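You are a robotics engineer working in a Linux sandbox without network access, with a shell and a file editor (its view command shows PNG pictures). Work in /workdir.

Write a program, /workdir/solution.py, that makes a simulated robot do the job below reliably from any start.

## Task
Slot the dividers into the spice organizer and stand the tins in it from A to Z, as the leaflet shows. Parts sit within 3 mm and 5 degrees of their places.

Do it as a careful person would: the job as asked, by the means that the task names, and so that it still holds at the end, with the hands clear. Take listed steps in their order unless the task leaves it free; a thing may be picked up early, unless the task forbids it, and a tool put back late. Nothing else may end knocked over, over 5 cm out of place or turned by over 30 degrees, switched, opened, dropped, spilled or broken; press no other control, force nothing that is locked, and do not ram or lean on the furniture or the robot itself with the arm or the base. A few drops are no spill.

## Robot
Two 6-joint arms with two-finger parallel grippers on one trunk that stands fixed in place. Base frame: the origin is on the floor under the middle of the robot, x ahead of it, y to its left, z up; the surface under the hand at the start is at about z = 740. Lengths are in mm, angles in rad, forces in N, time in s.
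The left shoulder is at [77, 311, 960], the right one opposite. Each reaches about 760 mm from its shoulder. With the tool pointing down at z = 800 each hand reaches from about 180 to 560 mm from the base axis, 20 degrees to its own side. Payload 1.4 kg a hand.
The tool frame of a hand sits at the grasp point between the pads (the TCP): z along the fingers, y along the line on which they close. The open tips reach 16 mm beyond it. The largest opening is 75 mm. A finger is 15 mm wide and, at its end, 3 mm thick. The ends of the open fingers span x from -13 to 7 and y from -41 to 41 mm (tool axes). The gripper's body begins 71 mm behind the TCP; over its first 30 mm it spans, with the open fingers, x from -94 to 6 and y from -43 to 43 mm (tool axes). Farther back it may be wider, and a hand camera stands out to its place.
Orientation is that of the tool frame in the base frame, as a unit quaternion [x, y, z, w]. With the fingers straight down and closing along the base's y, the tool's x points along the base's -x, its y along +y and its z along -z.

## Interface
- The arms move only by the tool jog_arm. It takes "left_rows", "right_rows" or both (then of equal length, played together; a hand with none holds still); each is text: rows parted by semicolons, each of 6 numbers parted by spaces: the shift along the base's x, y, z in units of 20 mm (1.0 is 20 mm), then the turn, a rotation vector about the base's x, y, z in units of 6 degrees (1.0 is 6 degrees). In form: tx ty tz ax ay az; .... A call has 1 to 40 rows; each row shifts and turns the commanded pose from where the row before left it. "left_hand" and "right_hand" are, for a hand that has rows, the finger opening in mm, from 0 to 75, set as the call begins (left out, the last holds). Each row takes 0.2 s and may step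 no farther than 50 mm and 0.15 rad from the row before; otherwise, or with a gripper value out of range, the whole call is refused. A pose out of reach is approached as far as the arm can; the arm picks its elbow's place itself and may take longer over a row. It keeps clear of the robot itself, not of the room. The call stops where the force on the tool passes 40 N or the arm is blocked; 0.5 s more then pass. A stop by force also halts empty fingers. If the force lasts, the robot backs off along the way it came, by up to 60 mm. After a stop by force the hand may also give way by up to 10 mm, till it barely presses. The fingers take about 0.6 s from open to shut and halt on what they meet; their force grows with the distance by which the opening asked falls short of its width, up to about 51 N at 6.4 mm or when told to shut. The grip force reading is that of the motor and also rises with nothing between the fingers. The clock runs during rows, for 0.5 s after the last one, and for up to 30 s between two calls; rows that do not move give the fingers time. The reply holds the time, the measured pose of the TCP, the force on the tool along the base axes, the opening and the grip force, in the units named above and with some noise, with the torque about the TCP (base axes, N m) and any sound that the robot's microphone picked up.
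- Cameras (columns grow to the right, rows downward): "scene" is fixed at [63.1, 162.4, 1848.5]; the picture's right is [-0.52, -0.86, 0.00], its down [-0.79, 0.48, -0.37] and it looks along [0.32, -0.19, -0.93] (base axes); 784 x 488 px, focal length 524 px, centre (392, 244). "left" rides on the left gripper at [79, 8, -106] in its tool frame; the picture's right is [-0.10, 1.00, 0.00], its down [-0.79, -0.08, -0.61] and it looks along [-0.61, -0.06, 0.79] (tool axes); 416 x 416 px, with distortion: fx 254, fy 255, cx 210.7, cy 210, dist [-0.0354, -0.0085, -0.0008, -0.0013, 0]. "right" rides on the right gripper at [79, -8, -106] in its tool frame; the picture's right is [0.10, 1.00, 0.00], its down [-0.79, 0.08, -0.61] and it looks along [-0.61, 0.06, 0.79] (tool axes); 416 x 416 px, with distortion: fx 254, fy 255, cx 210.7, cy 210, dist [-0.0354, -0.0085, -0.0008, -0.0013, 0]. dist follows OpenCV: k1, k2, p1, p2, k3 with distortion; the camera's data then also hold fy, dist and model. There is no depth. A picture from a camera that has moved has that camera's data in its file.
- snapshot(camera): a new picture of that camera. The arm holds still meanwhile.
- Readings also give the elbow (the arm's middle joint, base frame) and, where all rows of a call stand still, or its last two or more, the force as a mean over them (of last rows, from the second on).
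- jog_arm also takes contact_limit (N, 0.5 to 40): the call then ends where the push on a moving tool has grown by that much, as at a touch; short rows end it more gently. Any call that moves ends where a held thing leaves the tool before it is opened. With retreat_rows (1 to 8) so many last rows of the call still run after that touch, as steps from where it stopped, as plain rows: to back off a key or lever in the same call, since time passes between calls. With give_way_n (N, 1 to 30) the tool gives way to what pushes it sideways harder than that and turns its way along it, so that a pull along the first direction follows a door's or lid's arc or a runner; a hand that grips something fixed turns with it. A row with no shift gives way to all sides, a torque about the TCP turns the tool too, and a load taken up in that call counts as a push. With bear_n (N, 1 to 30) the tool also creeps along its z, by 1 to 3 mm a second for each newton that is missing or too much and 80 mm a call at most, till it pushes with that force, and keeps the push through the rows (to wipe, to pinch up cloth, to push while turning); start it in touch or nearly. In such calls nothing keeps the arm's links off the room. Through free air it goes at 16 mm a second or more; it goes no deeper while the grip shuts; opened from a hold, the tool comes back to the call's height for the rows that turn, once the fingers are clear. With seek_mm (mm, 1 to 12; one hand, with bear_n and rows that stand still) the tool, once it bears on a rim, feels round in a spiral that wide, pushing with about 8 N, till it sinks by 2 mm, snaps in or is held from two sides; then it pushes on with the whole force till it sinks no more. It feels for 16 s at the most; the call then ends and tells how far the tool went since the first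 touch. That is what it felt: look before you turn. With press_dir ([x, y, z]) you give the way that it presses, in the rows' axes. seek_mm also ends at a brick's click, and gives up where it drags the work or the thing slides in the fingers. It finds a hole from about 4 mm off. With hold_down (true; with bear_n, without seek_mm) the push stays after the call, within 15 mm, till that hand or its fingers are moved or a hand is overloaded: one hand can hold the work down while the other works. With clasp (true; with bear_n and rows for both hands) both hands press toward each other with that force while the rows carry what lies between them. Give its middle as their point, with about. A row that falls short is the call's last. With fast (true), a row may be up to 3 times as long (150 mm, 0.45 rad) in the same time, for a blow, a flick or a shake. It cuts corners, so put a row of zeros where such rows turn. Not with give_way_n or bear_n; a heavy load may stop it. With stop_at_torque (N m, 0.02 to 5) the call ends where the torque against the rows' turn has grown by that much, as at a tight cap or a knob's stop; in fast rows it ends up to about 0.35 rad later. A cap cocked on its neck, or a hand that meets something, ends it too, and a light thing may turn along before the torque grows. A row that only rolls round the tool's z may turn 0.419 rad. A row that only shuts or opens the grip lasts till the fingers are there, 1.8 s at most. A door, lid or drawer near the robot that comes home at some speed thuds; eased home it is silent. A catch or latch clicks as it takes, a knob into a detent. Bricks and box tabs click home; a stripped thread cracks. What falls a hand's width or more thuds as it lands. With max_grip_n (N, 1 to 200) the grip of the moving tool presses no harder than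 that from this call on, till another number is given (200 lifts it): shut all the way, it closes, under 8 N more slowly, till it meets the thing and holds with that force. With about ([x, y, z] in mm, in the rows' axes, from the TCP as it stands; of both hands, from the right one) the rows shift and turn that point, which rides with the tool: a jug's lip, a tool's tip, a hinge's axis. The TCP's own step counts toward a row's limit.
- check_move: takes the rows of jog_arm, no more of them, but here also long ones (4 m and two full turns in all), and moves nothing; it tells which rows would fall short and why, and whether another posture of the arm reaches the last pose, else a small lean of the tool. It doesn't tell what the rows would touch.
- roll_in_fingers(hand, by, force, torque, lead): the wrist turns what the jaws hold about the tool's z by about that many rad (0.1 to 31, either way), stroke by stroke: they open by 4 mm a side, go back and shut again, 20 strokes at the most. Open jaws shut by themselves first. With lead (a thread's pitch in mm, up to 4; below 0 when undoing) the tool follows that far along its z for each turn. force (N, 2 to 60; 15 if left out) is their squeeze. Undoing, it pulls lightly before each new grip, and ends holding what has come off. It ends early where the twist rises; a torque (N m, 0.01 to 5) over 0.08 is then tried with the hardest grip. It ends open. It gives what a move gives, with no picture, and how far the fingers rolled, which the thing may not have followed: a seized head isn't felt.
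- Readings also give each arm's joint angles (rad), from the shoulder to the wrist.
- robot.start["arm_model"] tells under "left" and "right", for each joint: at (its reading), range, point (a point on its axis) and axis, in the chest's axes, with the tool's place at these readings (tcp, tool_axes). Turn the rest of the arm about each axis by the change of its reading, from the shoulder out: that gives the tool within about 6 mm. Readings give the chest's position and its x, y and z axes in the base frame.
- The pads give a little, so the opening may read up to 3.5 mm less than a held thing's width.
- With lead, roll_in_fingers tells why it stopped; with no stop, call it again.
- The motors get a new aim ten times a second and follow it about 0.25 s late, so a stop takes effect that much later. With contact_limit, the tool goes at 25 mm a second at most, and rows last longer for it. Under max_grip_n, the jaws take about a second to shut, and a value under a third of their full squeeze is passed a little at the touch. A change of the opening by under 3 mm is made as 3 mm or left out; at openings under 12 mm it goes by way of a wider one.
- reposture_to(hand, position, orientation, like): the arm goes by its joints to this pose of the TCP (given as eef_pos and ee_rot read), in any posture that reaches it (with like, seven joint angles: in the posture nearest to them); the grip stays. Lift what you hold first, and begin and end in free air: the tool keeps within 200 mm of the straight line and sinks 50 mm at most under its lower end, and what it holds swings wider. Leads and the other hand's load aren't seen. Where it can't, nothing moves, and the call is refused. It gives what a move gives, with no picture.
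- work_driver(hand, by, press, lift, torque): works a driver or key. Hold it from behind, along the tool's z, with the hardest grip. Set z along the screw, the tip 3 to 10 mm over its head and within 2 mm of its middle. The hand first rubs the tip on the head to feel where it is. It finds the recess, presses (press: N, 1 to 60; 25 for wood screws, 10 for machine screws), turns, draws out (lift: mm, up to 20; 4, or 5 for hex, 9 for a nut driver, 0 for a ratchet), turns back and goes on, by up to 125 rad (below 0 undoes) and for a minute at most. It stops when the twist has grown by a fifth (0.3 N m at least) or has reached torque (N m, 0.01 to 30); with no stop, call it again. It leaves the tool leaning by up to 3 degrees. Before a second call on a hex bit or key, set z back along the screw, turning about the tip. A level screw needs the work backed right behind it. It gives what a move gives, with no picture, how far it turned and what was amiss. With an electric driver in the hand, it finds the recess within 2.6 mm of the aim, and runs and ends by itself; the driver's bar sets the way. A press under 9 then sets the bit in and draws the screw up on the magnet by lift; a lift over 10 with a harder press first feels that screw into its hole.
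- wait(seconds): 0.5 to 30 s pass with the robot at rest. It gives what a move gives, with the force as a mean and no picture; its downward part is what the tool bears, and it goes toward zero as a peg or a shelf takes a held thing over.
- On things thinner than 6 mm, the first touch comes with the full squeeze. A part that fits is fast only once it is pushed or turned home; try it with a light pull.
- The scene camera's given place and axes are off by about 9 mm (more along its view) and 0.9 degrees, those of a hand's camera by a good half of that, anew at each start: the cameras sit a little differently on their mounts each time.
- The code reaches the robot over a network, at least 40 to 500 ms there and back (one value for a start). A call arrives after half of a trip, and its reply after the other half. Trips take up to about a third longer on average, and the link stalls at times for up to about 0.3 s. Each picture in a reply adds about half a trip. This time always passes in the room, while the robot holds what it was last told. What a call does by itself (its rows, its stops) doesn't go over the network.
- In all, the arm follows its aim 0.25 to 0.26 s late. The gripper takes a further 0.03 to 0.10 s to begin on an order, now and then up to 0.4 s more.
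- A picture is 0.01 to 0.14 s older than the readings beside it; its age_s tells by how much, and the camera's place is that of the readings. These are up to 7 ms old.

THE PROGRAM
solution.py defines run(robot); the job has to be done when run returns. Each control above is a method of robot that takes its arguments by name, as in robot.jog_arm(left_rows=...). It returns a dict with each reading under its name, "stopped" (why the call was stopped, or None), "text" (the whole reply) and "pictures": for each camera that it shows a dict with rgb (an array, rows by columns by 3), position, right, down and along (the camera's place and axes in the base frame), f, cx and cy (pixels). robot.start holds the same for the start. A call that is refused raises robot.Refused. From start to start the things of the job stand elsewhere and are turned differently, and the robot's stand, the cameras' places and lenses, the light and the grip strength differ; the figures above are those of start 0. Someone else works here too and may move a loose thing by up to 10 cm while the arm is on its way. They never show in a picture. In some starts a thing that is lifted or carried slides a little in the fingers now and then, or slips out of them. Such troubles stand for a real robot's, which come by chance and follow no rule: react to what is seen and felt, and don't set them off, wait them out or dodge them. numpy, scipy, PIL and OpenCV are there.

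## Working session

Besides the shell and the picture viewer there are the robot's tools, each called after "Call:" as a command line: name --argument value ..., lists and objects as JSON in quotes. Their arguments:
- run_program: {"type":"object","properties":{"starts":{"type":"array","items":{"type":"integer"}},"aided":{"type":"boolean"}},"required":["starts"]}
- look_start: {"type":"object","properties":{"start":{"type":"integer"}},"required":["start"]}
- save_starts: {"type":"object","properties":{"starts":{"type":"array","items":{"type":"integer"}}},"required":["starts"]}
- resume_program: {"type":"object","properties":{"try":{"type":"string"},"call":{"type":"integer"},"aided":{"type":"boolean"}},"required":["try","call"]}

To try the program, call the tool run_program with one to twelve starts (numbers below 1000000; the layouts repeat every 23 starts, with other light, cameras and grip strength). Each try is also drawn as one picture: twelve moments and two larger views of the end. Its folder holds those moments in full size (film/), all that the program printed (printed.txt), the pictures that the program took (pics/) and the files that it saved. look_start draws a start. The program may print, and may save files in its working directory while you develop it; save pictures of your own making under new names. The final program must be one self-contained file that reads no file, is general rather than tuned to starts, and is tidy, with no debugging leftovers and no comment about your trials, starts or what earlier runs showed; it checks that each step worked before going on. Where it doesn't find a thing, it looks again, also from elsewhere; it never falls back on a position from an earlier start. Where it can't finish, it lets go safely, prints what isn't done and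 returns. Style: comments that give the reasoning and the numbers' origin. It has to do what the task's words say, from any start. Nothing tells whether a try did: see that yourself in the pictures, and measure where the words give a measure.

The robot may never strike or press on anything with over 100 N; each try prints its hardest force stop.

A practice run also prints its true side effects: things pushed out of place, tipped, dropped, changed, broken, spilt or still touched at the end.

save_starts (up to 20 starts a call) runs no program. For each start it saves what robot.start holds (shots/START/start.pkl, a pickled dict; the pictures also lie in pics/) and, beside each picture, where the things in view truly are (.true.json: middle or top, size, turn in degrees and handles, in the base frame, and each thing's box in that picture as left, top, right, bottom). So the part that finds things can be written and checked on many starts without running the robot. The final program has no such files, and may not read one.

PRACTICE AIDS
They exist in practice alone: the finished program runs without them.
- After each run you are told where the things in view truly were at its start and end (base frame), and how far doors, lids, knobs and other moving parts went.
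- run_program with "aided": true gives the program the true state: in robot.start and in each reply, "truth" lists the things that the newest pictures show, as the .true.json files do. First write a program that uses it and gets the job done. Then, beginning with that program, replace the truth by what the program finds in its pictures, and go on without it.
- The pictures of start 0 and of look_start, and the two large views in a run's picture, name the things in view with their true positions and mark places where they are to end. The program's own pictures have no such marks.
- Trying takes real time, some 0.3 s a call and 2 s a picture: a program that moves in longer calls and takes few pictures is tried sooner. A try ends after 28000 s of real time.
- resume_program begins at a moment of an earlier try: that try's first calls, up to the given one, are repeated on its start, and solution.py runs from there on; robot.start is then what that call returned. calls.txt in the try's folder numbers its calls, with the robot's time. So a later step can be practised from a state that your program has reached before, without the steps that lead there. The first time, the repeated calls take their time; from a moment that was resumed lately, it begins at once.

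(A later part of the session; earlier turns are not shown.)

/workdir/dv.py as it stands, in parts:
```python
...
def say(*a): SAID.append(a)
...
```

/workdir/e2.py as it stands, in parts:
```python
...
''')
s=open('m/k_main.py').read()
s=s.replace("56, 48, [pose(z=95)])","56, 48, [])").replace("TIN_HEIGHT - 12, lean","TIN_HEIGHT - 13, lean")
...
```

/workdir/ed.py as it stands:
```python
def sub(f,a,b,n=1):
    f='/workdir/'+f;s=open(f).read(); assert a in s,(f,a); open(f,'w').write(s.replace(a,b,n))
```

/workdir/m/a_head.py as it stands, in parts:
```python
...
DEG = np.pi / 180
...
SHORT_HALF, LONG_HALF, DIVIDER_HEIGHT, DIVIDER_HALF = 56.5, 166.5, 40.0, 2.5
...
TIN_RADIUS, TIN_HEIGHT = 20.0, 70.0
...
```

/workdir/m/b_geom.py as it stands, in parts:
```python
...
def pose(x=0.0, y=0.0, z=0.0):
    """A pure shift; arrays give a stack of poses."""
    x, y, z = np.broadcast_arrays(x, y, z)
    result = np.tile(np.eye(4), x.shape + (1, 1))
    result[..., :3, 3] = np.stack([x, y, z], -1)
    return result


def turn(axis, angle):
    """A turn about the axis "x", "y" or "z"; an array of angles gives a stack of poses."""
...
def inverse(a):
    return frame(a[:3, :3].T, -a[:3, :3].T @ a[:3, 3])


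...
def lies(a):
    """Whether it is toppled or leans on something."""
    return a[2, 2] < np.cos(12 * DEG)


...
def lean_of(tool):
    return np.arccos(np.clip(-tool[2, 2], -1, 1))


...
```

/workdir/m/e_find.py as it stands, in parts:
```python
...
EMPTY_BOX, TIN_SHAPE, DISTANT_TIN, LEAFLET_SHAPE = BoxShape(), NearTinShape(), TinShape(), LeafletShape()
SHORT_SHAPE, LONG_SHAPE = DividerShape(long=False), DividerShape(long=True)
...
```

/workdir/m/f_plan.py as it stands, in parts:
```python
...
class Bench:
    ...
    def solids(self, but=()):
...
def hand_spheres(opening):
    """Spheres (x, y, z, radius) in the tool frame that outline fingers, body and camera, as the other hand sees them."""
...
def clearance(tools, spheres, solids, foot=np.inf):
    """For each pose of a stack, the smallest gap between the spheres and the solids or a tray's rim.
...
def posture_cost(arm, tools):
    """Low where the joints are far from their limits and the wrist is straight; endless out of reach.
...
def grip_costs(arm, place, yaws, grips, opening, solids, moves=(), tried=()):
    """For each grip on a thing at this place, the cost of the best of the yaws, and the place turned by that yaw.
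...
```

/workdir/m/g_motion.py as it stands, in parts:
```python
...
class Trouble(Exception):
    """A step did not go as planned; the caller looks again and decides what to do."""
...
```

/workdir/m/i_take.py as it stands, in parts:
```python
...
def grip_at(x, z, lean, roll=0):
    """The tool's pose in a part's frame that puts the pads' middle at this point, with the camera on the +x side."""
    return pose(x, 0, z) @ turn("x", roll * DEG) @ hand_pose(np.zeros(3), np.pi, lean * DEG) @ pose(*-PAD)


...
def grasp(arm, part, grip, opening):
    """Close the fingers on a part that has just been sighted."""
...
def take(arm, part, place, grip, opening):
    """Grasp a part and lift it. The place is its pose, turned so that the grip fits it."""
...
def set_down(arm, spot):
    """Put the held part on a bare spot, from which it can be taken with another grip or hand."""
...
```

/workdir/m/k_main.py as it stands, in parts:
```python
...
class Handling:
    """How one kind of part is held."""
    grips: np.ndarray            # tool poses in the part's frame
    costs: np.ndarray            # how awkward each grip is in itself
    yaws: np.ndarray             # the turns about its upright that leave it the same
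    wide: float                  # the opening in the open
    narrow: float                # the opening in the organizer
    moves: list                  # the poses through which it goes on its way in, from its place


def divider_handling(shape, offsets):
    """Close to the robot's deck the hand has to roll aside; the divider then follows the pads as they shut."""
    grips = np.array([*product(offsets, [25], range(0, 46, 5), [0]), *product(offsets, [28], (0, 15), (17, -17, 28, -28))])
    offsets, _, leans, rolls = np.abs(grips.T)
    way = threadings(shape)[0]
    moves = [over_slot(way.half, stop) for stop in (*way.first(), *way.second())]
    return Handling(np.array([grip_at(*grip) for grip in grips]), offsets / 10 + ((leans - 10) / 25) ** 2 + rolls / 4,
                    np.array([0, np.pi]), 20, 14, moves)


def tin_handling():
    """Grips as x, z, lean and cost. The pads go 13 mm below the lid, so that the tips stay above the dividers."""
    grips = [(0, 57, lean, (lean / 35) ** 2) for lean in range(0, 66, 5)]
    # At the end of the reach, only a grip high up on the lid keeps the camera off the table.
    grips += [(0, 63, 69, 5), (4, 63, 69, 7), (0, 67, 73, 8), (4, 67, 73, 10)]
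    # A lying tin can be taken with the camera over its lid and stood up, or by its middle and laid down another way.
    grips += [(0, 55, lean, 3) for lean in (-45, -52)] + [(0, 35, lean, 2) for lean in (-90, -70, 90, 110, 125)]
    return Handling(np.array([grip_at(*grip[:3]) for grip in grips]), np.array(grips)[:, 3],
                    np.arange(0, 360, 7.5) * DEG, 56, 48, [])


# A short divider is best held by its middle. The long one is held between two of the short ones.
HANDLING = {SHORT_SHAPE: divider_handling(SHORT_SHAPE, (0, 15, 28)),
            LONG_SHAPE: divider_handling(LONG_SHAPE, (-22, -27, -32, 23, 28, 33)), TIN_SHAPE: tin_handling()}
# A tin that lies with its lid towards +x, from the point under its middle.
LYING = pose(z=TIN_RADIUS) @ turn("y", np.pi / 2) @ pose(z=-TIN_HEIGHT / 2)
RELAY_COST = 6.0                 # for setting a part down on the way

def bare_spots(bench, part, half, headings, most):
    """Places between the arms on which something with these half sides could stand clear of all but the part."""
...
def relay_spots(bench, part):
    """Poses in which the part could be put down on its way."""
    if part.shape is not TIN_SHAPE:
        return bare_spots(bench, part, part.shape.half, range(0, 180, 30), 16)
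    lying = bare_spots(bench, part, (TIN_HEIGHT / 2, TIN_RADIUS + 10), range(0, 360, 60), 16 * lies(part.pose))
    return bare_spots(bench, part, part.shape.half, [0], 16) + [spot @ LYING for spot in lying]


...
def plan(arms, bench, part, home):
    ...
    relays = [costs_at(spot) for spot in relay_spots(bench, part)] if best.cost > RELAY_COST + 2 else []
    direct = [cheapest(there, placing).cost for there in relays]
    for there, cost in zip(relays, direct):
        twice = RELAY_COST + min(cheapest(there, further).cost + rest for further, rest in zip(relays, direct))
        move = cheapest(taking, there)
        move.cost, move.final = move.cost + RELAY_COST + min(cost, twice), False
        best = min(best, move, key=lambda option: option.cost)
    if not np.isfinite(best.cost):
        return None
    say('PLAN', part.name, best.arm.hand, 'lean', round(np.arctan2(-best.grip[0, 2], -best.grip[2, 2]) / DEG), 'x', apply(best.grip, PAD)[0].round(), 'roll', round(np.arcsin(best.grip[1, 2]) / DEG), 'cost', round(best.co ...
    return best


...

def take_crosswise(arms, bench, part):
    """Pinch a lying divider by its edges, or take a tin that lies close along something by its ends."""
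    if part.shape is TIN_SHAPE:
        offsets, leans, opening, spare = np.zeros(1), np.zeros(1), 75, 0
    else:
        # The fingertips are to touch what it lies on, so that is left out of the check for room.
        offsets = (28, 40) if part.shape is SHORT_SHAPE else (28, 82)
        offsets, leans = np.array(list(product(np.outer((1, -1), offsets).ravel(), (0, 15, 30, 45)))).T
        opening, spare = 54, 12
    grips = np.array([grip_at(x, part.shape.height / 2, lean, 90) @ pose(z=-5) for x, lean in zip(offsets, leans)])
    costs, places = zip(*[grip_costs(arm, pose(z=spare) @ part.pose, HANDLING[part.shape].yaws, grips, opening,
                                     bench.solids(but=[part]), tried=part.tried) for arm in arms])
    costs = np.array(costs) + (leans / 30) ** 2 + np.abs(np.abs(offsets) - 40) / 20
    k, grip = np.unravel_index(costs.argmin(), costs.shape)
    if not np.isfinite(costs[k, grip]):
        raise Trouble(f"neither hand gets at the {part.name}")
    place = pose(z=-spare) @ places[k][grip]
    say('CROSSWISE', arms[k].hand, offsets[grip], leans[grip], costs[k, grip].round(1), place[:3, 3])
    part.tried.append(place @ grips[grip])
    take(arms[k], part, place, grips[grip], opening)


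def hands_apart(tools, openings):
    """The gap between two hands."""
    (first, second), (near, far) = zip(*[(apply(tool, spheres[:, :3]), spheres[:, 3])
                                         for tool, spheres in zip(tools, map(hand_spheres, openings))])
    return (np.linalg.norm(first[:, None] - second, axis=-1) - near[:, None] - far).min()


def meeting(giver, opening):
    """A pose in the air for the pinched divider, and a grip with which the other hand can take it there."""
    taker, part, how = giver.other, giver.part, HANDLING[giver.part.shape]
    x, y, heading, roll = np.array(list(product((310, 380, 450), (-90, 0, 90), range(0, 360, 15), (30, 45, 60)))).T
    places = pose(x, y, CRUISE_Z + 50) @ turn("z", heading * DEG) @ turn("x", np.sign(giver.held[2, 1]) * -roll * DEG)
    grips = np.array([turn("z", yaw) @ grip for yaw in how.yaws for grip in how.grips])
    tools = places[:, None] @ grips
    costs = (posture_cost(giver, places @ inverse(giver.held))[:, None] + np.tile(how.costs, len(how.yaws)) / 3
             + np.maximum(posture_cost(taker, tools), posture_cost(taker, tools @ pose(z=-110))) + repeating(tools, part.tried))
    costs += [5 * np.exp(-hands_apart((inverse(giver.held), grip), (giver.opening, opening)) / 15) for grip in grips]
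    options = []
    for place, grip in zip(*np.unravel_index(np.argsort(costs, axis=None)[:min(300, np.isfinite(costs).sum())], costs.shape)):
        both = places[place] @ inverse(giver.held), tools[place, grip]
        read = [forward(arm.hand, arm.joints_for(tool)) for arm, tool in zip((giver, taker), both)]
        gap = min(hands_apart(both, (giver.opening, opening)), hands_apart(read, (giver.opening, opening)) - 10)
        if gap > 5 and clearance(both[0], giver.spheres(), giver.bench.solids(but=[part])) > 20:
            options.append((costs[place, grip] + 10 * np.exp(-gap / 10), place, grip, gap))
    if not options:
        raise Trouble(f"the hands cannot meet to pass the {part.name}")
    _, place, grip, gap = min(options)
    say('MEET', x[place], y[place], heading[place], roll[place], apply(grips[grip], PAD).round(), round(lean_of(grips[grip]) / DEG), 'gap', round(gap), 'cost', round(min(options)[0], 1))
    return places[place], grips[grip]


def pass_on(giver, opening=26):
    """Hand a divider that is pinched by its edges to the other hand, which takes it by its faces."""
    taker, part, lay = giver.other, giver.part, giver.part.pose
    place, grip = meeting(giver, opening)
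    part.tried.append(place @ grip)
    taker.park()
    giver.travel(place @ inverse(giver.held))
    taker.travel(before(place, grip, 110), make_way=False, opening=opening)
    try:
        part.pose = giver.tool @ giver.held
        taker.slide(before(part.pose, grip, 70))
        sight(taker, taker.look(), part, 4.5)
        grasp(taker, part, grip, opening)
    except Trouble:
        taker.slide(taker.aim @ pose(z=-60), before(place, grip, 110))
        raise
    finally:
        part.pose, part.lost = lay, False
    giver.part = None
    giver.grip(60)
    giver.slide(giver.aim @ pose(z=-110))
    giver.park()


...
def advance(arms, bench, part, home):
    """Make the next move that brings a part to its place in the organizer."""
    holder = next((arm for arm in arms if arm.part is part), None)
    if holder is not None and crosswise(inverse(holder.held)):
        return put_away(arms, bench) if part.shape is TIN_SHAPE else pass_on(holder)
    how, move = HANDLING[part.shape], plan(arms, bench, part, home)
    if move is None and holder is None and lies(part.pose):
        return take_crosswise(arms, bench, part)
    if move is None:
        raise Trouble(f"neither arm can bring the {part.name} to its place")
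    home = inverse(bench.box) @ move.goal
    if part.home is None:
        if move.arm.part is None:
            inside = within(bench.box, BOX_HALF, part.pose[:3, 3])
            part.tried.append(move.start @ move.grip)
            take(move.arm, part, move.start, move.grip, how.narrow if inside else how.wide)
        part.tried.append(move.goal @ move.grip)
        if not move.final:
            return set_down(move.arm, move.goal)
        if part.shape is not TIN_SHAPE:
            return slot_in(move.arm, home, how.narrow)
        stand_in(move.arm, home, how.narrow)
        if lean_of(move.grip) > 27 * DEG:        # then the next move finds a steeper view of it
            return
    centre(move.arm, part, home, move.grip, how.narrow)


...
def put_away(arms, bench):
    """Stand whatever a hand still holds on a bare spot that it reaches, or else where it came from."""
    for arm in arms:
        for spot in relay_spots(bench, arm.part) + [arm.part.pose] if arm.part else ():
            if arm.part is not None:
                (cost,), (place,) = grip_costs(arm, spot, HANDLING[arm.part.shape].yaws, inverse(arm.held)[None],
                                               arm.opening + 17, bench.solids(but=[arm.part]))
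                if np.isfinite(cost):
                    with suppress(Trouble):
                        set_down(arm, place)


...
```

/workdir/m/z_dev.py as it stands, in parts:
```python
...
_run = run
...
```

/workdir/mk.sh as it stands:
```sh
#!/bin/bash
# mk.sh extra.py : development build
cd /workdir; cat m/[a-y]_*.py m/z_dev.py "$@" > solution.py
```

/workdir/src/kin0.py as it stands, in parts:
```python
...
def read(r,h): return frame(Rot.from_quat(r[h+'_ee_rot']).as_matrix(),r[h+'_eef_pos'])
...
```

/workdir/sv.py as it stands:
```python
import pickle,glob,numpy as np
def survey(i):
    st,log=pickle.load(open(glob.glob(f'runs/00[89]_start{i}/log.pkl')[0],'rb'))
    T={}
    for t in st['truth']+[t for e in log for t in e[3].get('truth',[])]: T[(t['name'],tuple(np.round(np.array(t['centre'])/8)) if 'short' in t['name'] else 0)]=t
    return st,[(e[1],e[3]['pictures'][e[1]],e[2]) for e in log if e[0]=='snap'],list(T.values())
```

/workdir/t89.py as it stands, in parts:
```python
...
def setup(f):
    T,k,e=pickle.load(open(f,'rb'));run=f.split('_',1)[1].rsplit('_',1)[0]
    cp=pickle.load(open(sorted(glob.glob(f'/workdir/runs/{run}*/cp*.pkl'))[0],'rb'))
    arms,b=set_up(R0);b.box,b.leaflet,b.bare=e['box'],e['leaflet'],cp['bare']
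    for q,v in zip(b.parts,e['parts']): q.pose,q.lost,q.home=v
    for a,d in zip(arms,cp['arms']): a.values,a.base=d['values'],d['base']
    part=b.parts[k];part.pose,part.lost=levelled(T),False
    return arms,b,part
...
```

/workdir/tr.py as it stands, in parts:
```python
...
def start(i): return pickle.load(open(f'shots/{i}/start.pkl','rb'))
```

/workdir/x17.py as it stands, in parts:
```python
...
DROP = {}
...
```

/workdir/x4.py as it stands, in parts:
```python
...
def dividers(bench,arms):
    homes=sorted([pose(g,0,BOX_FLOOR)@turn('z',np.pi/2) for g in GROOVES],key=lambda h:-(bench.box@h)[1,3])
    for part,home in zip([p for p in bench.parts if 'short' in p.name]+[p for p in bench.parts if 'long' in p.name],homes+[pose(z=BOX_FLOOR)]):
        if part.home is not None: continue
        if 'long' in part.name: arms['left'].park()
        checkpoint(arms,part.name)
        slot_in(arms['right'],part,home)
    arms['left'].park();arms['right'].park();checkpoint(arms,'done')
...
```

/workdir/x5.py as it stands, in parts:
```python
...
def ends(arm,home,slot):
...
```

```bash
cd /workdir; python3 - <<'E'
from ed import sub
K='m/k_main.py'
sub(K,'''    moves: list                  # the poses through which it goes on its way in, from its place
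''','''    moves: list                  # the poses through which it goes on its way in, from its place
    flat: np.ndarray             # its pose when it lies along x, from the point under its middle
    footprint: tuple             # the half sides of what it then covers, with the fingers beside it
''')
sub(K,'''                    np.array([0, np.pi]), 20, 14, moves)''','''                    np.array([0, np.pi]), 20, 14, moves,
                    pose(y=DIVIDER_HEIGHT / 2, z=DIVIDER_HALF) @ turn("x", np.pi / 2), (shape.half[0], DIVIDER_HEIGHT / 2 + 10))''')
sub(K,'''[(0, 35, lean, 2) for lean in (-90, -70, 90, 110, 125)]''','''[(0, 35, lean, 2) for lean in (-90, -70, 90, 105, 115, 122, 130)]''')
sub(K,'''                    np.arange(0, 360, 7.5) * DEG, 56, 48, [])''','''                    np.arange(0, 360, 7.5) * DEG, 56, 48, [],
                    pose(x=-TIN_HEIGHT / 2, z=TIN_RADIUS) @ turn("y", np.pi / 2), (TIN_HEIGHT / 2, TIN_RADIUS + 10))''')
sub(K,'''# A tin that lies with its lid towards +x, from the point under its middle.
LYING = pose(z=TIN_RADIUS) @ turn("y", np.pi / 2) @ pose(z=-TIN_HEIGHT / 2)
''','')
sub(K,'''    if part.shape is not TIN_SHAPE:
        return bare_spots(bench, part, part.shape.half, range(0, 180, 30), 16)
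    lying = bare_spots(bench, part, (TIN_HEIGHT / 2, TIN_RADIUS + 10), range(0, 360, 60), 16 * lies(part.pose))
    return bare_spots(bench, part, part.shape.half, [0], 16) + [spot @ LYING for spot in lying]
''','''    how = HANDLING[part.shape]
    standing = bare_spots(bench, part, part.shape.half, [0] if part.shape is TIN_SHAPE else range(0, 180, 30), 16)
    lying = bare_spots(bench, part, how.footprint, range(0, 360, 60), 16 * lies(part.pose))
    return standing + [spot @ how.flat for spot in lying]
''')
a=open(K).read();i=a.index('def take_crosswise');j=a.index('def hands_apart')
a=a[:i]+'''SPARE = 12.0                     # the fingertips are to touch what a flat thing lies on, so room is checked higher up


def take_crosswise(arms, bench, part):
    """Pinch a lying divider by its edges, or take a tin that lies close along something by its ends."""
    if part.shape is TIN_SHAPE:
        options, opening, spare = [(0, 0, 90)], 75, 0
    else:
        offsets = (-40, -28, 0, 28, 40) if part.shape is SHORT_SHAPE else (-82, -28, 28, 82)
        options, opening, spare = list(product(offsets, range(-30, 46, 15), (90, -90))), 54, SPARE
    grips = np.array([grip_at(x, part.shape.height / 2, lean, roll) @ pose(z=-5) for x, lean, roll in options])
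    costs, places = zip(*[grip_costs(arm, pose(z=spare) @ part.pose, HANDLING[part.shape].yaws, grips, opening,
                                     bench.solids(but=[part]), tried=part.tried) for arm in arms])
    # The best pinch is straight down and leaves most of the divider free for the other hand.
    costs = np.array(costs) + [(lean / 30) ** 2 + abs(x - 40) / 20 for x, lean, _ in options]
    k, grip = np.unravel_index(costs.argmin(), costs.shape)
    if not np.isfinite(costs[k, grip]):
        raise Trouble(f"neither hand gets at the {part.name}")
    place = pose(z=-spare) @ places[k][grip]
    say('CROSSWISE', arms[k].hand, options[grip], costs[k, grip].round(1), place[:3, 3])
    part.tried.append(place @ grips[grip])
    take(arms[k], part, place, grips[grip], opening)


'''+a[j:]
open(K,'w').write(a)
sub(K,'''    """A pose in the air for the pinched divider, and a grip with which the other hand can take it there."""''','''    """A pose in the air for the pinched divider, and a grip with which the other hand can take it there; or None."""''')
sub(K,'''        raise Trouble(f"the hands cannot meet to pass the {part.name}")
    _, place, grip, gap''','''        return None
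    _, place, grip, gap''')
sub(K,'''    return places[place], grips[grip]


def pass_on(giver, opening=26):
    """Hand a divider that is pinched by its edges to the other hand, which takes it by its faces."""
    taker, part, lay = giver.other, giver.part, giver.part.pose
    place, grip = meeting(giver, opening)
    part.tried.append(place @ grip)
''','''    yaw, grip = divmod(grip, len(how.grips))
    giver.held = giver.held @ turn("z", how.yaws[yaw])
    return places[place] @ turn("z", how.yaws[yaw]), how.grips[grip]


def pass_on(giver, place, grip, opening):
    """Hand a divider that is pinched by its edges to the other hand, which takes it by its faces."""
    taker, part, lay = giver.other, giver.part, giver.part.pose
    part.tried.append(place @ grip)
''')
sub(K,'''        return put_away(arms, bench) if part.shape is TIN_SHAPE else pass_on(holder)
''','''        met = None if part.shape is TIN_SHAPE else meeting(holder, PASSING_OPENING)
        return put_away(arms, bench) if met is None else pass_on(holder, *met, PASSING_OPENING)
''')
s=open(K).read()
s=s.replace('def meeting(giver, opening):','def meeting(giver):').replace('def pass_on(giver, place, grip, opening):','def pass_on(giver, place, grip):').replace('meeting(holder, PASSING_OPENING)','meeting(holder)').replace('*met, PASSING_OPENING)','*met)')
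s=s.replace('''    taker, part, how = giver.other, giver.part, HANDLING[giver.part.shape]
''','''    taker, part, how, openings = giver.other, giver.part, HANDLING[giver.part.shape], (giver.opening, PASSING_OPENING)
''').replace('(giver.opening, opening)','openings')
s=s.replace('make_way=False, opening=opening)\n    try:','make_way=False, opening=PASSING_OPENING)\n    try:').replace('grasp(taker, part, grip, opening)','grasp(taker, part, grip, PASSING_OPENING)')
s=s.replace('''so room is checked higher up
''','''so room is checked higher up
PASSING_OPENING = 26.0           # each arm may be 5 mm off where they meet
''')
s=s.replace('''                (cost,), (place,) = grip_costs(arm, spot, HANDLING[arm.part.shape].yaws, inverse(arm.held)[None],
                                               arm.opening + 17, bench.solids(but=[arm.part]))''','''                (cost,), (place,) = grip_costs(arm, pose(z=SPARE) @ spot, HANDLING[arm.part.shape].yaws,
                                               inverse(arm.held)[None], arm.opening + 17, bench.solids(but=[arm.part]))''').replace('set_down(arm, place)','set_down(arm, pose(z=-SPARE) @ place)').replace('"""Stand whatever a hand still holds','"""Put whatever a hand still holds')
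open(K,'w').write(s)
E
grep -n LYING m/*.py; timeout 560 python3 t88.py '' 2>&1 | grep -v '^    PLAN.*True' | cut -c1-120| tail -70
```

```text
045_start47 7 basil  tilt 53 at [-75. -26.  62.] done True 0s
045_start53 12 mace t tilt 83 at [-129. -150.   24.] done True 5s
045_start61 15 pepper tilt 89 at [ 205. -283.   19.] done True 6s
048_start16 1 short  tilt 86 at [-35.  15.  34.] done True 8s
    CROSSWISE right (40, -15, -90) 0.7 [ 467.5  -160.14  772.19]
    CROSSWISE left (40, 0, -90) 1.3 [375.  -15.  744.5]
    MEET 310 0 75 30 [-28.   0.  25.] 45 gap 18 cost 4.9
    PLAN short divider right lean 45 x 28.0 roll 0 cost 14.1 (array([375.,   5.]), np.False_) [375. -15.]
048_start16 2 short  tilt 92 at [ 63. 107.   3.] done True 5s
    CROSSWISE right (40, 0, 90) 3.2 [ 494.89 -273.07  743.69]
    MEET 310 90 315 45 [-28.   0.  25.] 45 gap 16 cost 5.1
    PLAN short divider left lean 45 x 28.0 roll 0 cost 12.4 (array([330., -85.]), np.False_) [ 494.89 -273.07]
048_start16 3 short  tilt 93 at [ 62. 107.   3.] done True 5s
    CROSSWISE right (40, 0, 90) 2.9 [ 495.58 -271.72  743.54]
    MEET 310 90 315 45 [-28.   0.  25.] 45 gap 16 cost 5.1
    PLAN short divider left lean 45 x 28.0 roll 0 cost 12.4 (array([ 330., -130.]), np.False_) [ 495.58 -271.72]
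048_start16 4 short  tilt 94 at [ 62. 107.   2.] done True 5s
    CROSSWISE right (40, 0, 90) 3.4 [ 495.39 -272.09  743.73]
    MEET 310 90 315 45 [-28.   0.  25.] 45 gap 16 cost 5.1
    PLAN short divider left lean 45 x 28.0 roll 0 cost 12.3 (array([ 330., -130.]), np.False_) [ 495.39 -272.09]
048_start16 5 long d tilt 88 at [ 93. 129.   9.] done False 21s
    CROSSWISE right (28, 15, 90) 1.5 [ 508.58 -293.62  748.57]
    MEET 310 90 315 30 [-33.   0.  25.] 45 gap 22 cost 3.9
    PLAN long divider left lean 45 x 33.0 roll 0 cost 22.7 (array([525., 410.]), np.False_) [ 508.58 -293.62]
    TR there is no free way for the left arm
    PLAN long divider left lean 15 x 23.0 roll 0 cost 21.7 (array([555., 380.]), np.False_) [525. 410.]
048_start19 10 fennel tilt 61 at [94. 32. 63.] done True 0s
048_start19 11 ginger tilt 86 at [205. -27.  20.] done True 4s
    CROSSWISE left (0, 0, 90) 3.6 [485.03 162.15 757.11]
048_start19 13 nutmeg tilt 89 at [-116. -156.   18.] done False 22s
    TR neither hand gets at the nutmeg tin
    TR neither hand gets at the nutmeg tin
    TR neither hand gets at the nutmeg tin
    TR neither hand gets at the nutmeg tin
    TR neither hand gets at the nutmeg tin
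    TR neither hand gets at the nutmeg tin
048_start19 14 oregan tilt 54 at [ 31. -14.  66.] done True 0s
048_start19 15 pepper tilt 90 at [287. -52.  21.] done True 3s
048_start19 16 sumac  tilt 85 at [ 138. -129.   17.] done True 4s
    CROSSWISE left (0, 0, 90) 8.5 [582.09  75.42 753.79]
048_start19 17 turmer tilt 38 at [27. 49. 96.] done True 0s
048_start19 8 chili  tilt 87 at [-38. 166.  23.] done True 3s
048_start19 9 dill t tilt 38 at [141. -39.  47.] done True 0s
048_start20 0 short  tilt 78 at [-19.  23.  39.] done True 8s
    CROSSWISE right (40, -15, -90) 0.6 [ 408.47 -184.92  774.3 ]
    CROSSWISE right (40, 0, 90) 1.4 [ 237.66 -140.01  744.5 ]
    MEET 450 -90 300 30 [-28.   0.  25.] 45 gap 17 cost 4.8
    PLAN short divider left lean 45 x 28.0 roll 0 cost 14.7 (array([390.,  80.]), np.False_) [ 237.66 -140.01]
048_start20 1 short  tilt 87 at [115.   0.  32.] done True 5s
    CROSSWISE right (0, 0, -90) 2.3 [ 381.65 -316.59  771.02]
    MEET 380 -90 195 60 [28.  0. 25.] 45 gap 9 cost 8.7
    PLAN short divider left lean 45 x 28.0 roll 0 cost 12.8 (array([390.,  80.]), np.False_) [ 381.65 -316.59]
048_start20 2 short  tilt 78 at [-19.  23.  36.] done True 8s
    CROSSWISE right (40, -15, -90) 0.7 [ 408.49 -185.2   772.22]
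    CROSSWISE right (40, 0, 90) 1.4 [ 237.66 -140.01  744.5 ]
    MEET 450 -90 300 30 [-28.   0.  25.] 45 gap 17 cost 4.8
    PLAN short divider left lean 45 x 28.0 roll 0 cost 13.0 (array([390.,  80.]), np.False_) [ 237.66 -140.01]
048_start20 4 short  tilt 33 at [303. -44.  29.] done True 0s
048_start20 5 long d tilt 90 at [163.  94.   9.] done True 14s
    CROSSWISE right (-28, 0, 90) 4.5 [ 471.79 -338.47  748.41]
    MEET 310 90 345 30 [32. -0. 25.] 10 gap 37 cost 2.4
    TR there is no free way for the left arm
    MEET 310 0 150 45 [-32.   0.  25.] 15 gap 34 cost 2.5
    PLAN long divider left lean 15 x -32.0 roll 0 cost 14.6 (array([450., 380.]), np.False_) [ 471.79 -338.47]
```

```bash
cd /workdir; cat > t90.py <<'E'
from t89 import *
arms,b,part=setup('/tmp/fallen_048_start19_13.pkl')
how=HANDLING[TIN_SHAPE]
for z in (35,50):
 for lean in (105,110,115,122,130):
  out=''
  for roll in (-36,-18,0,18,36):
    g=grip_at(0,z,lean,roll);t=part.pose@turn('z',how.yaws)@g;c=posture_cost(arms[1],t)+9*(lean_of(t[0])*0+(t[:,2,2]>-.7));cl=clearance(t,hand_spheres(56),b.solids(but=[part]),part.pose[2,3]);k=np.argmax(np.where(c<9,cl,-999));out+=f' | {c[k]:4.1f} {cl[k]:4.0f}'
  print(z,lean,out)
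E
python3 t90.py
```

```text
35 105  |  inf  -73 |  inf  -42 |  inf  -41 |  inf  -48 |  inf  -57
35 110  |  inf  -78 |  inf  -45 |  inf  -40 |  inf  -45 |  inf  -52
35 115  |  3.7    1 |  1.6   -1 |  1.3   -2 |  2.1    1 |  5.3   -1
35 122  |  0.4    1 |  0.1   -6 |  0.2   -6 |  0.2    1 |  0.8    1
35 130  |  0.1   -2 |  0.0  -13 |  0.0   -8 |  0.1    1 |  0.2    1
50 105  |  inf  -73 |  inf  -42 |  inf  -35 |  inf  -48 |  inf  -57
50 110  |  inf  -78 |  inf  -45 |  inf  -45 |  inf  -45 |  inf  -52
50 115  |  inf  -82 |  6.8   -4 |  6.5   -2 |  7.3   -7 |  inf  -47
50 122  |  1.4    1 |  0.4   -5 |  0.6   -6 |  0.7    1 |  3.3    1
50 130  |  0.2   -2 |  0.0  -13 |  0.1  -11 |  0.1    1 |  0.4    1
```

```bash
cd /workdir; python3 - <<'E'
from ed import sub
K='m/k_main.py'
s=open(K).read();i=s.index('def tin_handling');j=s.index('# A short divider is best held')
s=s[:i]+'''def tin_handling():
    """Grips as x, z, lean, roll and cost. The pads go 13 mm below the lid, so that the tips stay above the dividers."""
    grips = [(0, 57, lean, 0, (lean / 35) ** 2) for lean in range(0, 66, 5)]
    # At the end of the reach, only a grip high up on the lid keeps the camera off the table.
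    grips += [(0, 63, 69, 0, 5), (4, 63, 69, 0, 7), (0, 67, 73, 0, 8), (4, 67, 73, 0, 10)]
    # A lying tin can be taken with the camera over its lid and stood up, or by its middle and laid down another way.
    grips += [(-2, 55, lean, 0, 3) for lean in (-45, -52)] + [(-3, 35, lean, 0, 2) for lean in (-90, -70)]
    grips += [(4, 35, lean, roll, 2 + abs(roll) / 10) for lean in (90, 108, 120) for roll in (0, 20, -20)]
    return Handling(np.array([grip_at(*grip[:4]) for grip in grips]), np.array(grips)[:, 4],
                    np.arange(0, 360, 7.5) * DEG, 56, 48, [],
                    pose(x=-TIN_HEIGHT / 2, z=TIN_RADIUS) @ turn("y", np.pi / 2), (TIN_HEIGHT / 2, TIN_RADIUS + 10))


'''+s[j:]
open(K,'w').write(s)
E
timeout 560 python3 t88.py '04[58]_start[1456][1379]' 2>&1 | cut -c1-120| tail -70
```

```text
045_start47 7 basil  tilt 53 at [-75. -26.  62.] done True 0s
    PLAN basil tin right lean 20 x 0.0 roll 0 cost 3.4 True [444.3  -20.92]
045_start53 12 mace t tilt 83 at [-129. -150.   24.] done True 5s
    PLAN mace tin right lean 65 x 0.0 roll 0 cost 8.9 True [345.51 -72.45]
045_start61 15 pepper tilt 89 at [ 205. -283.   19.] done False 45s
    TR neither hand gets at the pepper tin
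    TR neither hand gets at the pepper tin
    TR neither hand gets at the pepper tin
    TR neither hand gets at the pepper tin
    TR neither hand gets at the pepper tin
    TR neither hand gets at the pepper tin
048_start19 10 fennel tilt 61 at [94. 32. 63.] done True 0s
    PLAN fennel tin left lean 0 x 0.0 roll 0 cost 3.9 True [458.51  12.39]
048_start19 11 ginger tilt 86 at [205. -27.  20.] done True 4s
    PLAN ginger tin left lean 120 x 4.0 roll 0 cost 20.4 (array([362.5 ,  -9.69]), np.True_) [485.03 162.15]
    PLAN ginger tin right lean -45 x -2.0 roll 0 cost 7.5 True [362.5   -9.69]
048_start19 13 nutmeg tilt 89 at [-116. -156.   18.] done True 4s
    PLAN nutmeg tin right lean 118 x 4.0 roll -10 cost 24.8 (array([362.5 , -70.31]), np.True_) [ 599.56 -186.01]
    PLAN nutmeg tin right lean 55 x 0.0 roll 0 cost 6.7 True [362.5  -70.31]
048_start19 14 oregan tilt 54 at [ 31. -14.  66.] done True 0s
    PLAN oregano tin right lean 20 x 0.0 roll 0 cost 2.7 True [525.3  -24.39]
048_start19 15 pepper tilt 90 at [287. -52.  21.] done True 4s
    PLAN pepper tin left lean -45 x -2.0 roll 0 cost 10.6 True [581.98 235.85]
048_start19 16 sumac  tilt 85 at [ 138. -129.   17.] done True 7s
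    PLAN sumac tin left lean 120 x 4.0 roll 0 cost 21.3 (array([362.5 ,  -9.69]), np.True_) [582.09  75.42]
    PLAN sumac tin right lean -45 x -2.0 roll 0 cost 8.2 True [362.5   -9.69]
048_start19 17 turmer tilt 38 at [27. 49. 96.] done True 0s
    PLAN turmeric tin right lean 50 x 0.0 roll 0 cost 4.7 True [448.43 -40.4 ]
048_start19 8 chili  tilt 87 at [-38. 166.  23.] done True 4s
    PLAN chili tin right lean 69 x 0.0 roll 0 cost 11.6 True [279.49 -86.64]
048_start19 9 dill t tilt 38 at [141. -39.  47.] done True 0s
    PLAN dill tin right lean 20 x 0.0 roll 0 cost 3.6 True [546.34  96.85]
```

```bash
cd /workdir; sed -i 's/for lean in (90, 108, 120) for roll/for lean in (90, 108, 120, 130) for roll/' m/k_main.py; timeout 560 python3 t88.py '045_start61' 2>&1 | cut -c1-120| tail -4
cat > x19.py <<'E'
_bring = bring
def main(robot):
    c = robot.start['truth'][0]['centre']
    L = min(BOXES, key=lambda k: np.hypot(BOXES[k][0] - c[0], BOXES[k][1] - c[1])); todo = dict(PLANS[L]); n = [0]
    def bring(arms, bench, part, home):
        if n[0] in todo: DROP[part] = todo.pop(n[0])
        n[0] += 1
        _bring(arms, bench, part, home)
    globals()['bring'] = bring
    _run(robot)
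E
python3 - <<'E'
import sys;sys.path.insert(0,'/workdir')
from sv import survey
B={i:survey(23+i)[2][0]['centre'][:2] for i in range(23)}
open('/workdir/boxes.py','w').write('BOXES=%r\n'%B);print(B)
E
cat > /tmp/p.py <<'E'
SEED=1
PLANS={17:{7:(.2,.6),9:(.8,1),11:(.3,.7),13:(.7,.95),15:(.85,1),16:(.1,.4)},
       22:{6:(.2,.6),8:(.8,1),10:(.3,.7),12:(.7,.95),14:(.85,1),17:(.1,.4)},
       21:{0:(.3,.6),2:(.85,1),4:(.05,.25),5:(.4,.9),9:(.3,.7),14:(.7,1)}}
E
./mk.sh /tmp/p.py boxes.py x17.py x19.py
```

```text
045_start61 15 pepper tilt 89 at [ 205. -283.   19.] done True 7s
    PLAN pepper tin left lean 130 x 4.0 roll 0 cost 17.9 (array([342.5 , -99.69]), np.True_) [617.3  235.12]
    PLAN pepper tin right lean 55 x 0.0 roll 0 cost 7.4 True [342.5  -99.69]
{0: [408.0, -143.0], 1: [471.0, -120.0], 2: [469.0, -76.0], 3: [541.0, -38.0], 4: [431.0, -104.0], 5: [411.0, -56.0], 6: [347.0, -65.0], 7: [459.0, -194.0], 8: [462.0, -90.0], 9: [408.0, -95.0], 10: [366.0, -116.0], 11: [412.0, -190.0], 12: [388.0, -160.0], 13: [419.0, 40.0], 14: [510.0, -19.0], 15: [472.0, -65.0], 16: [454.0, -162.0], 17: [512.0, -150.0], 18: [466.0, -204.0], 19: [489.0, -52.0], 20: [412.0, -190.0], 21: [500.0, -47.0], 22: [477.0, -129.0]}
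```

Call:
run_program --starts '[17,21,22]' --aided true

```text
start 17: the program ran to its end; ended at 3139 s after 1283 calls; force stops 0; side effects: none; picture: runs/049_start17/film.png
truly, at the start (base frame, mm): spice organizer middle [512.0, -150.0, 764.0], turned -90.0 degrees; short divider middle [371.0, -435.0, 764.0], turned -92.0 degrees; short divider middle [407.0, -436.0, 764.0], turned -92.0 degrees; short divider middle [443.0, -437.0, 764.0], turned -92.0 degrees; short divider middle [479.0, -438.0, 764.0], turned -92.0 degrees; short divider middle [515.0, -439.0, 764.0], turned -92.0 degrees; long divider middle [510.0, -546.0, 764.0], turned -2.0 degrees; anise tin middle [542.0, 370.0, 775.0], turned 6.0 degrees; basil tin middle [443.0, 272.0, 779.0], turned 147.0 degrees; chili tin middle [636.0, -707.0, 775.0], turned -76.0 degrees; dill tin middle [486.0, 160.0, 779.0], turned -21.0 degrees; fennel tin middle [633.0, -212.0, 775.0], turned -82.0 degrees; ginger tin middle [608.0, 386.0, 775.0], turned -133.0 degrees; mace tin middle [666.0, -8.0, 775.0], turned -115.0 degrees; nutmeg tin middle [652.0, -281.0, 775.0], turned -151.0 degrees; oregano tin middle [358.0, 0.0, 775.0], turned -157.0 degrees
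truly, at the end (base frame, mm): spice organizer middle [510.0, -150.0, 764.0], turned -91.0 degrees; short divider middle [513.0, -40.0, 769.0], turned -1.0 degrees; short divider middle [512.0, -95.0, 769.0], turned -2.0 degrees; short divider middle [510.0, -150.0, 769.0], turned -2.0 degrees; short divider middle [509.0, -205.0, 769.0], turned -1.0 degrees; short divider middle [508.0, -260.0, 769.0], turned -2.0 degrees; long divider middle [510.0, -150.0, 769.0], turned 89.0 degrees; anise tin middle [542.0, -13.0, 784.0], turned -48.0 degrees; basil tin middle [540.0, -68.0, 784.0], turned 100.0 degrees; chili tin middle [538.0, -124.0, 784.0], turned -28.0 degrees; dill tin middle [538.0, -178.0, 784.0], turned -51.0 degrees; fennel tin middle [536.0, -234.0, 784.0], turned -46.0 degrees; ginger tin middle [534.0, -287.0, 784.0], turned 107.0 degrees; mace tin middle [486.0, -12.0, 784.0], turned -128.0 degrees; nutmeg tin middle [486.0, -67.0, 784.0], turned 91.0 degrees; oregano tin middle [484.0, -122.0, 784.0], turned -158.0 degrees
the basil tin was let fall
the organizer is not where it was
the dill tin was let fall
the ginger tin was let fall
the nutmeg tin was let fall
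the pepper tin was let fall
the pepper tin is nowhere to be seen
the sumac tin was let fall
the turmeric tin is not where it was
neither hand gets at the turmeric tin
the pepper tin is nowhere to be seen
neither hand gets at the turmeric tin
the pepper tin is nowhere to be seen
neither hand gets at the turmeric tin
the pepper tin is nowhere to be seen
neither hand gets at the turmeric tin
Not done: pepper tin, turmeric tin

start 21: the program ran to its end; ended at 2561 s after 1084 calls; force stops 0; side effects: none; picture: runs/049_start21/film.png
truly, at the start (base frame, mm): spice organizer middle [500.0, -47.0, 764.0], turned -90.0 degrees; short divider middle [364.0, -334.0, 764.0], turned -90.0 degrees; short divider middle [400.0, -334.0, 764.0], turned -90.0 degrees; short divider middle [436.0, -334.0, 764.0], turned -90.0 degrees; short divider middle [472.0, -334.0, 764.0], turned -90.0 degrees; short divider middle [508.0, -333.0, 764.0], turned -90.0 degrees; long divider middle [506.0, -441.0, 764.0], turned 0.0 degrees; anise tin middle [618.0, 281.0, 779.0], turned 10.0 degrees; basil tin middle [660.0, 68.0, 775.0], turned 86.0 degrees; chili tin middle [633.0, -380.0, 779.0], turned -168.0 degrees; dill tin middle [476.0, 285.0, 779.0], turned 11.0 degrees; fennel tin middle [698.0, -167.0, 775.0], turned 7.0 degrees; ginger tin middle [357.0, 15.0, 775.0], turned -134.0 degrees; mace tin middle [372.0, 354.0, 779.0], turned 92.0 degrees; nutmeg tin middle [363.0, -103.0, 775.0], turned -52.0 degrees; oregano tin middle [334.0, 420.0, 775.0], turned 78.0 degrees
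truly, at the end (base frame, mm): spice organizer middle [499.0, -47.0, 764.0], turned -90.0 degrees; short divider middle [500.0, 63.0, 769.0], turned 180.0 degrees; short divider middle [500.0, 9.0, 769.0], turned 0.0 degrees; short divider middle [499.0, -47.0, 769.0], turned 0.0 degrees; short divider middle [499.0, -101.0, 769.0], turned 0.0 degrees; short divider middle [499.0, -156.0, 769.0], turned 0.0 degrees; long divider middle [499.0, -47.0, 769.0], turned 90.0 degrees; anise tin middle [528.0, 91.0, 784.0], turned -36.0 degrees; basil tin middle [526.0, 37.0, 784.0], turned 108.0 degrees; chili tin middle [527.0, -20.0, 784.0], turned -118.0 degrees; dill tin middle [707.0, 53.0, 760.0], turned 135.0 degrees; fennel tin middle [526.0, -129.0, 784.0], turned 7.0 degrees; ginger tin middle [525.0, -183.0, 784.0], turned -135.0 degrees; mace tin middle [472.0, 92.0, 784.0], turned 25.0 degrees; nutmeg tin middle [473.0, 36.0, 784.0], turned -37.0 degrees; oregano tin middle [472.0, -18.0, 784.0], turned 113.0 degrees
the short divider was let fall
the short divider was let fall
the short divider was let fall
the short divider slipped out of the fingers
the long divider was let fall
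the long divider is not where it was
the dill tin was let fall
neither hand gets at the dill tin
the fennel tin is not where it was
the nutmeg tin is not where it was
the oregano tin is not where it was
the oregano tin was let fall
neither hand gets at the dill tin
neither hand gets at the dill tin
neither hand gets at the dill tin
Not done: dill tin

start 22: the program ran to its end; ended at 2858 s after 1175 calls; force stops 0; side effects: none; picture: runs/049_start22/film.png
truly, at the start (base frame, mm): spice organizer middle [477.0, -129.0, 764.0], turned -91.0 degrees; short divider middle [310.0, -446.0, 764.0], turned -87.0 degrees; short divider middle [346.0, -444.0, 764.0], turned -87.0 degrees; short divider middle [382.0, -441.0, 764.0], turned -87.0 degrees; short divider middle [418.0, -439.0, 764.0], turned -87.0 degrees; short divider middle [453.0, -437.0, 764.0], turned -87.0 degrees; long divider middle [458.0, -545.0, 764.0], turned 3.0 degrees; anise tin middle [606.0, 4.0, 775.0], turned 44.0 degrees; basil tin middle [324.0, -48.0, 775.0], turned -80.0 degrees; chili tin middle [528.0, -682.0, 775.0], turned 12.0 degrees; dill tin middle [495.0, 177.0, 779.0], turned -154.0 degrees; fennel tin middle [506.0, -384.0, 779.0], turned 121.0 degrees; ginger tin middle [388.0, 256.0, 779.0], turned -51.0 degrees; mace tin middle [313.0, -173.0, 775.0], turned -132.0 degrees; nutmeg tin middle [620.0, -289.0, 775.0], turned -44.0 degrees; oregano tin middle [410.0, 368.0, 775.0], turned -69.0 degrees
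truly, at the end (base frame, mm): spice organizer middle [477.0, -129.0, 764.0], turned -91.0 degrees; short divider middle [479.0, -19.0, 769.0], turned -1.0 degrees; short divider middle [478.0, -74.0, 769.0], turned -1.0 degrees; short divider middle [476.0, -130.0, 769.0], turned -1.0 degrees; short divider middle [475.0, -184.0, 769.0], turned -1.0 degrees; short divider middle [474.0, -239.0, 769.0], turned -1.0 degrees; long divider middle [477.0, -129.0, 769.0], turned 89.0 degrees; anise tin middle [508.0, 10.0, 784.0], turned -50.0 degrees; basil tin middle [505.0, -47.0, 784.0], turned -79.0 degrees; chili tin middle [507.0, -104.0, 784.0], turned 128.0 degrees; dill tin middle [503.0, -158.0, 784.0], turned -156.0 degrees; fennel tin middle [502.0, -212.0, 784.0], turned -55.0 degrees; ginger tin middle [500.0, -267.0, 784.0], turned -45.0 degrees; mace tin middle [451.0, 9.0, 784.0], turned -147.0 degrees; nutmeg tin middle [451.0, -47.0, 784.0], turned -14.0 degrees; oregano tin middle [454.0, -98.0, 784.0], turned -89.0 degrees
the anise tin was let fall
the chili tin was let fall
the fennel tin was let fall
the mace tin was let fall
the oregano tin slipped out of the fingers
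the oregano tin was let fall
the oregano tin is nowhere to be seen
the turmeric tin is not where it was
the turmeric tin was let fall
neither hand gets at the turmeric tin
the organizer is not where it was
the oregano tin is nowhere to be seen
neither hand gets at the turmeric tin
neither arm can bring the oregano tin to its place
neither hand gets at the turmeric tin
neither arm can bring the oregano tin to its place
neither hand gets at the turmeric tin
Not done: oregano tin, turmeric tin
```

```bash
cd /workdir; grep -nE 'DROPPED|FALLEN|CROSSWISE|MEET|TROUBLE|signs|!!|width|SEEN.*divider|PLAN.*div' runs/049_start21/log.txt | cut -c1-150 | uniq -f1 | head -60
```

```text
30:  SEEN long divider [ 500.57 -444.8   743.84] vote 0.71 other 0.0 
51:  SEEN short divider [ 361.   -335.73  743.96] vote 0.67 other 0.67 
52:  SEEN short divider [ 436.79 -334.91  743.58] vote 0.57 other 0.57 
53:  SEEN short divider [ 397.18 -335.19  743.68] vote 0.57 other 0.57 
54:  SEEN short divider [ 473.85 -332.82  744.17] vote 0.49 other 0.49 
55:  SEEN short divider [ 506.81 -334.61  743.98] vote 0.44 other 0.44 
57:PLAN short divider right lean 35 x 0.0 roll 0 cost 3.6 True [ 361.   -335.73]
63:DROPPED short divider [ 473.57 -183.6   843.86] 4 pic 29
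64:TROUBLE the short divider was let fall
167:  FALLEN [ 457.93 -200.98  790.95] 0.57 [ 458.39 -202.67  791.39] 0.51 tilt 89 32
168:  signs [0.   2.81]
169:CROSSWISE right (40, 0, 90) 0.9 [ 473.88 -190.02  791.81]
175:MEET 450 90 330 30 [-28.   0.  25.] 45 gap 13 cost 6.2
181:PLAN short divider left lean 45 x 28.0 roll 0 cost 15.2 (array([465., 230.]), np.False_) [ 473.51 -188.7 ]
183:PLAN short divider left lean 15 x 0.0 roll 0 cost 4.2 True [469.53 229.78]
227:PLAN short divider right lean 25 x 0.0 roll 0 cost 1.9 True [ 400.15 -334.63]
270:PLAN short divider right lean 20 x 0.0 roll 0 cost 1.3 True [ 436.56 -334.35]
276:DROPPED short divider [498.28 -52.35 840.34] 7 pic 66
277:TROUBLE the short divider was let fall
356:  FALLEN [479.89 -28.16 776.48] 0.31 [479.32 -28.72 777.01] 0.39 tilt 89 69
357:  signs [1.14 0.22]
358:CROSSWISE right (40, 45, -90) 3.2 [478.96 -48.71 777.4 ]
364:MEET 450 90 210 45 [ 0.  0. 25.] 0 gap 20 cost 2.4
370:PLAN short divider left lean 0 x 0.0 roll 0 cost 12.2 (array([420., 230.]), np.False_) [480.45 -49.66]
372:PLAN short divider left lean 45 x 0.0 roll 0 cost 5.3 True [420.91 230.8 ]
416:PLAN short divider right lean 15 x 0.0 roll 0 cost 1.2 True [ 473.85 -332.82]
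459:PLAN short divider right lean 15 x 0.0 roll 0 cost 1.1 True [ 506.81 -334.61]
465:DROPPED short divider [ 505.63 -306.48  841.04] 9 pic 104
466:TROUBLE the short divider was let fall
539:  FALLEN [ 548.57 -283.73  750.59] 0.49 [ 548.55 -283.37  749.97] 0.62 tilt 87 107
540:  signs [2.99 0.2 ]
541:CROSSWISE right (40, -15, -90) 2.0 [ 529.1  -278.83  751.01]
547:!! at call 334 z [ 555.37 -247.48  860.79] the short divider slipped out of the fingers | stopped in row 10 (right hand): the held thing left the 
548:TROUBLE the short divider slipped out of the fingers
631:  FALLEN [ 542.3  -243.7   777.16] 0.49 [ 543.03 -242.54  776.79] 0.49 tilt 89 115
632:  signs [0.05 2.29]
633:CROSSWISE right (40, -15, 90) 2.4 [ 523.06 -243.58  776.56]
641:CROSSWISE right (40, 0, 90) 0.6 [ 374.13 -516.04  748.91]
647:MEET 450 90 315 30 [-28.   0.  25.] 45 gap 17 cost 4.9
653:PLAN short divider left lean 45 x 28.0 roll 0 cost 17.3 (array([390., 260.]), np.False_) [ 379.01 -515.38]
657:PLAN short divider right lean 45 x 0.0 roll 0 cost 7.1 True [390.53 262.45]
700:PLAN long divider right lean 30 x 23.0 roll 0 cost 5.1 True [ 500.57 -444.8 ]
706:DROPPED long divider [ 544.09 -287.72  840.53] 3 pic 141
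707:TROUBLE the long divider was let fall
754:  FALLEN [ 547.88 -281.97  771.75] 0.3 [ 559.95 -274.91  769.79] 0.23 tilt 5 144
791:  FALLEN [ 523.13 -267.46  823.15] 0.38 [ 560.56 -275.14  768.08] 0.2 tilt 5 148
807:  FALLEN [ 589.24 -278.66  735.55] 0.29 [ 559.34 -274.97  768.87] 0.26 tilt 5 151
808:  signs [ 0.1 -0.1]
809:PLAN long divider right lean 30 x -32.0 roll 0 cost 6.3 True [ 558.84 -273.39]
814:TROUBLE the long divider is not where it was
873:  FALLEN [ 541.2  -287.52  769.73] 0.28 [ 548.16 -281.3   770.92] 0.27 tilt 5 159
874:  signs [ 1.42 -0.08]
875:PLAN long divider right lean 20 x 28.0 roll 0 cost 9.4 True [ 547.4  -279.64]
1003:DROPPED dill tin [543.89 150.63 851.41] 6 pic 205
1004:TROUBLE the dill tin was let fall
1006:  FALLEN [708.26  54.64 757.69] 0.36 [709.67  55.15 755.6 ] 0.42 tilt 88 208
1007:  signs [0.04 0.49]
1008:TROUBLE neither hand gets at the dill tin
1019:TROUBLE GIVEN UP dill tin
1023:TROUBLE the fennel tin is not where it was
```

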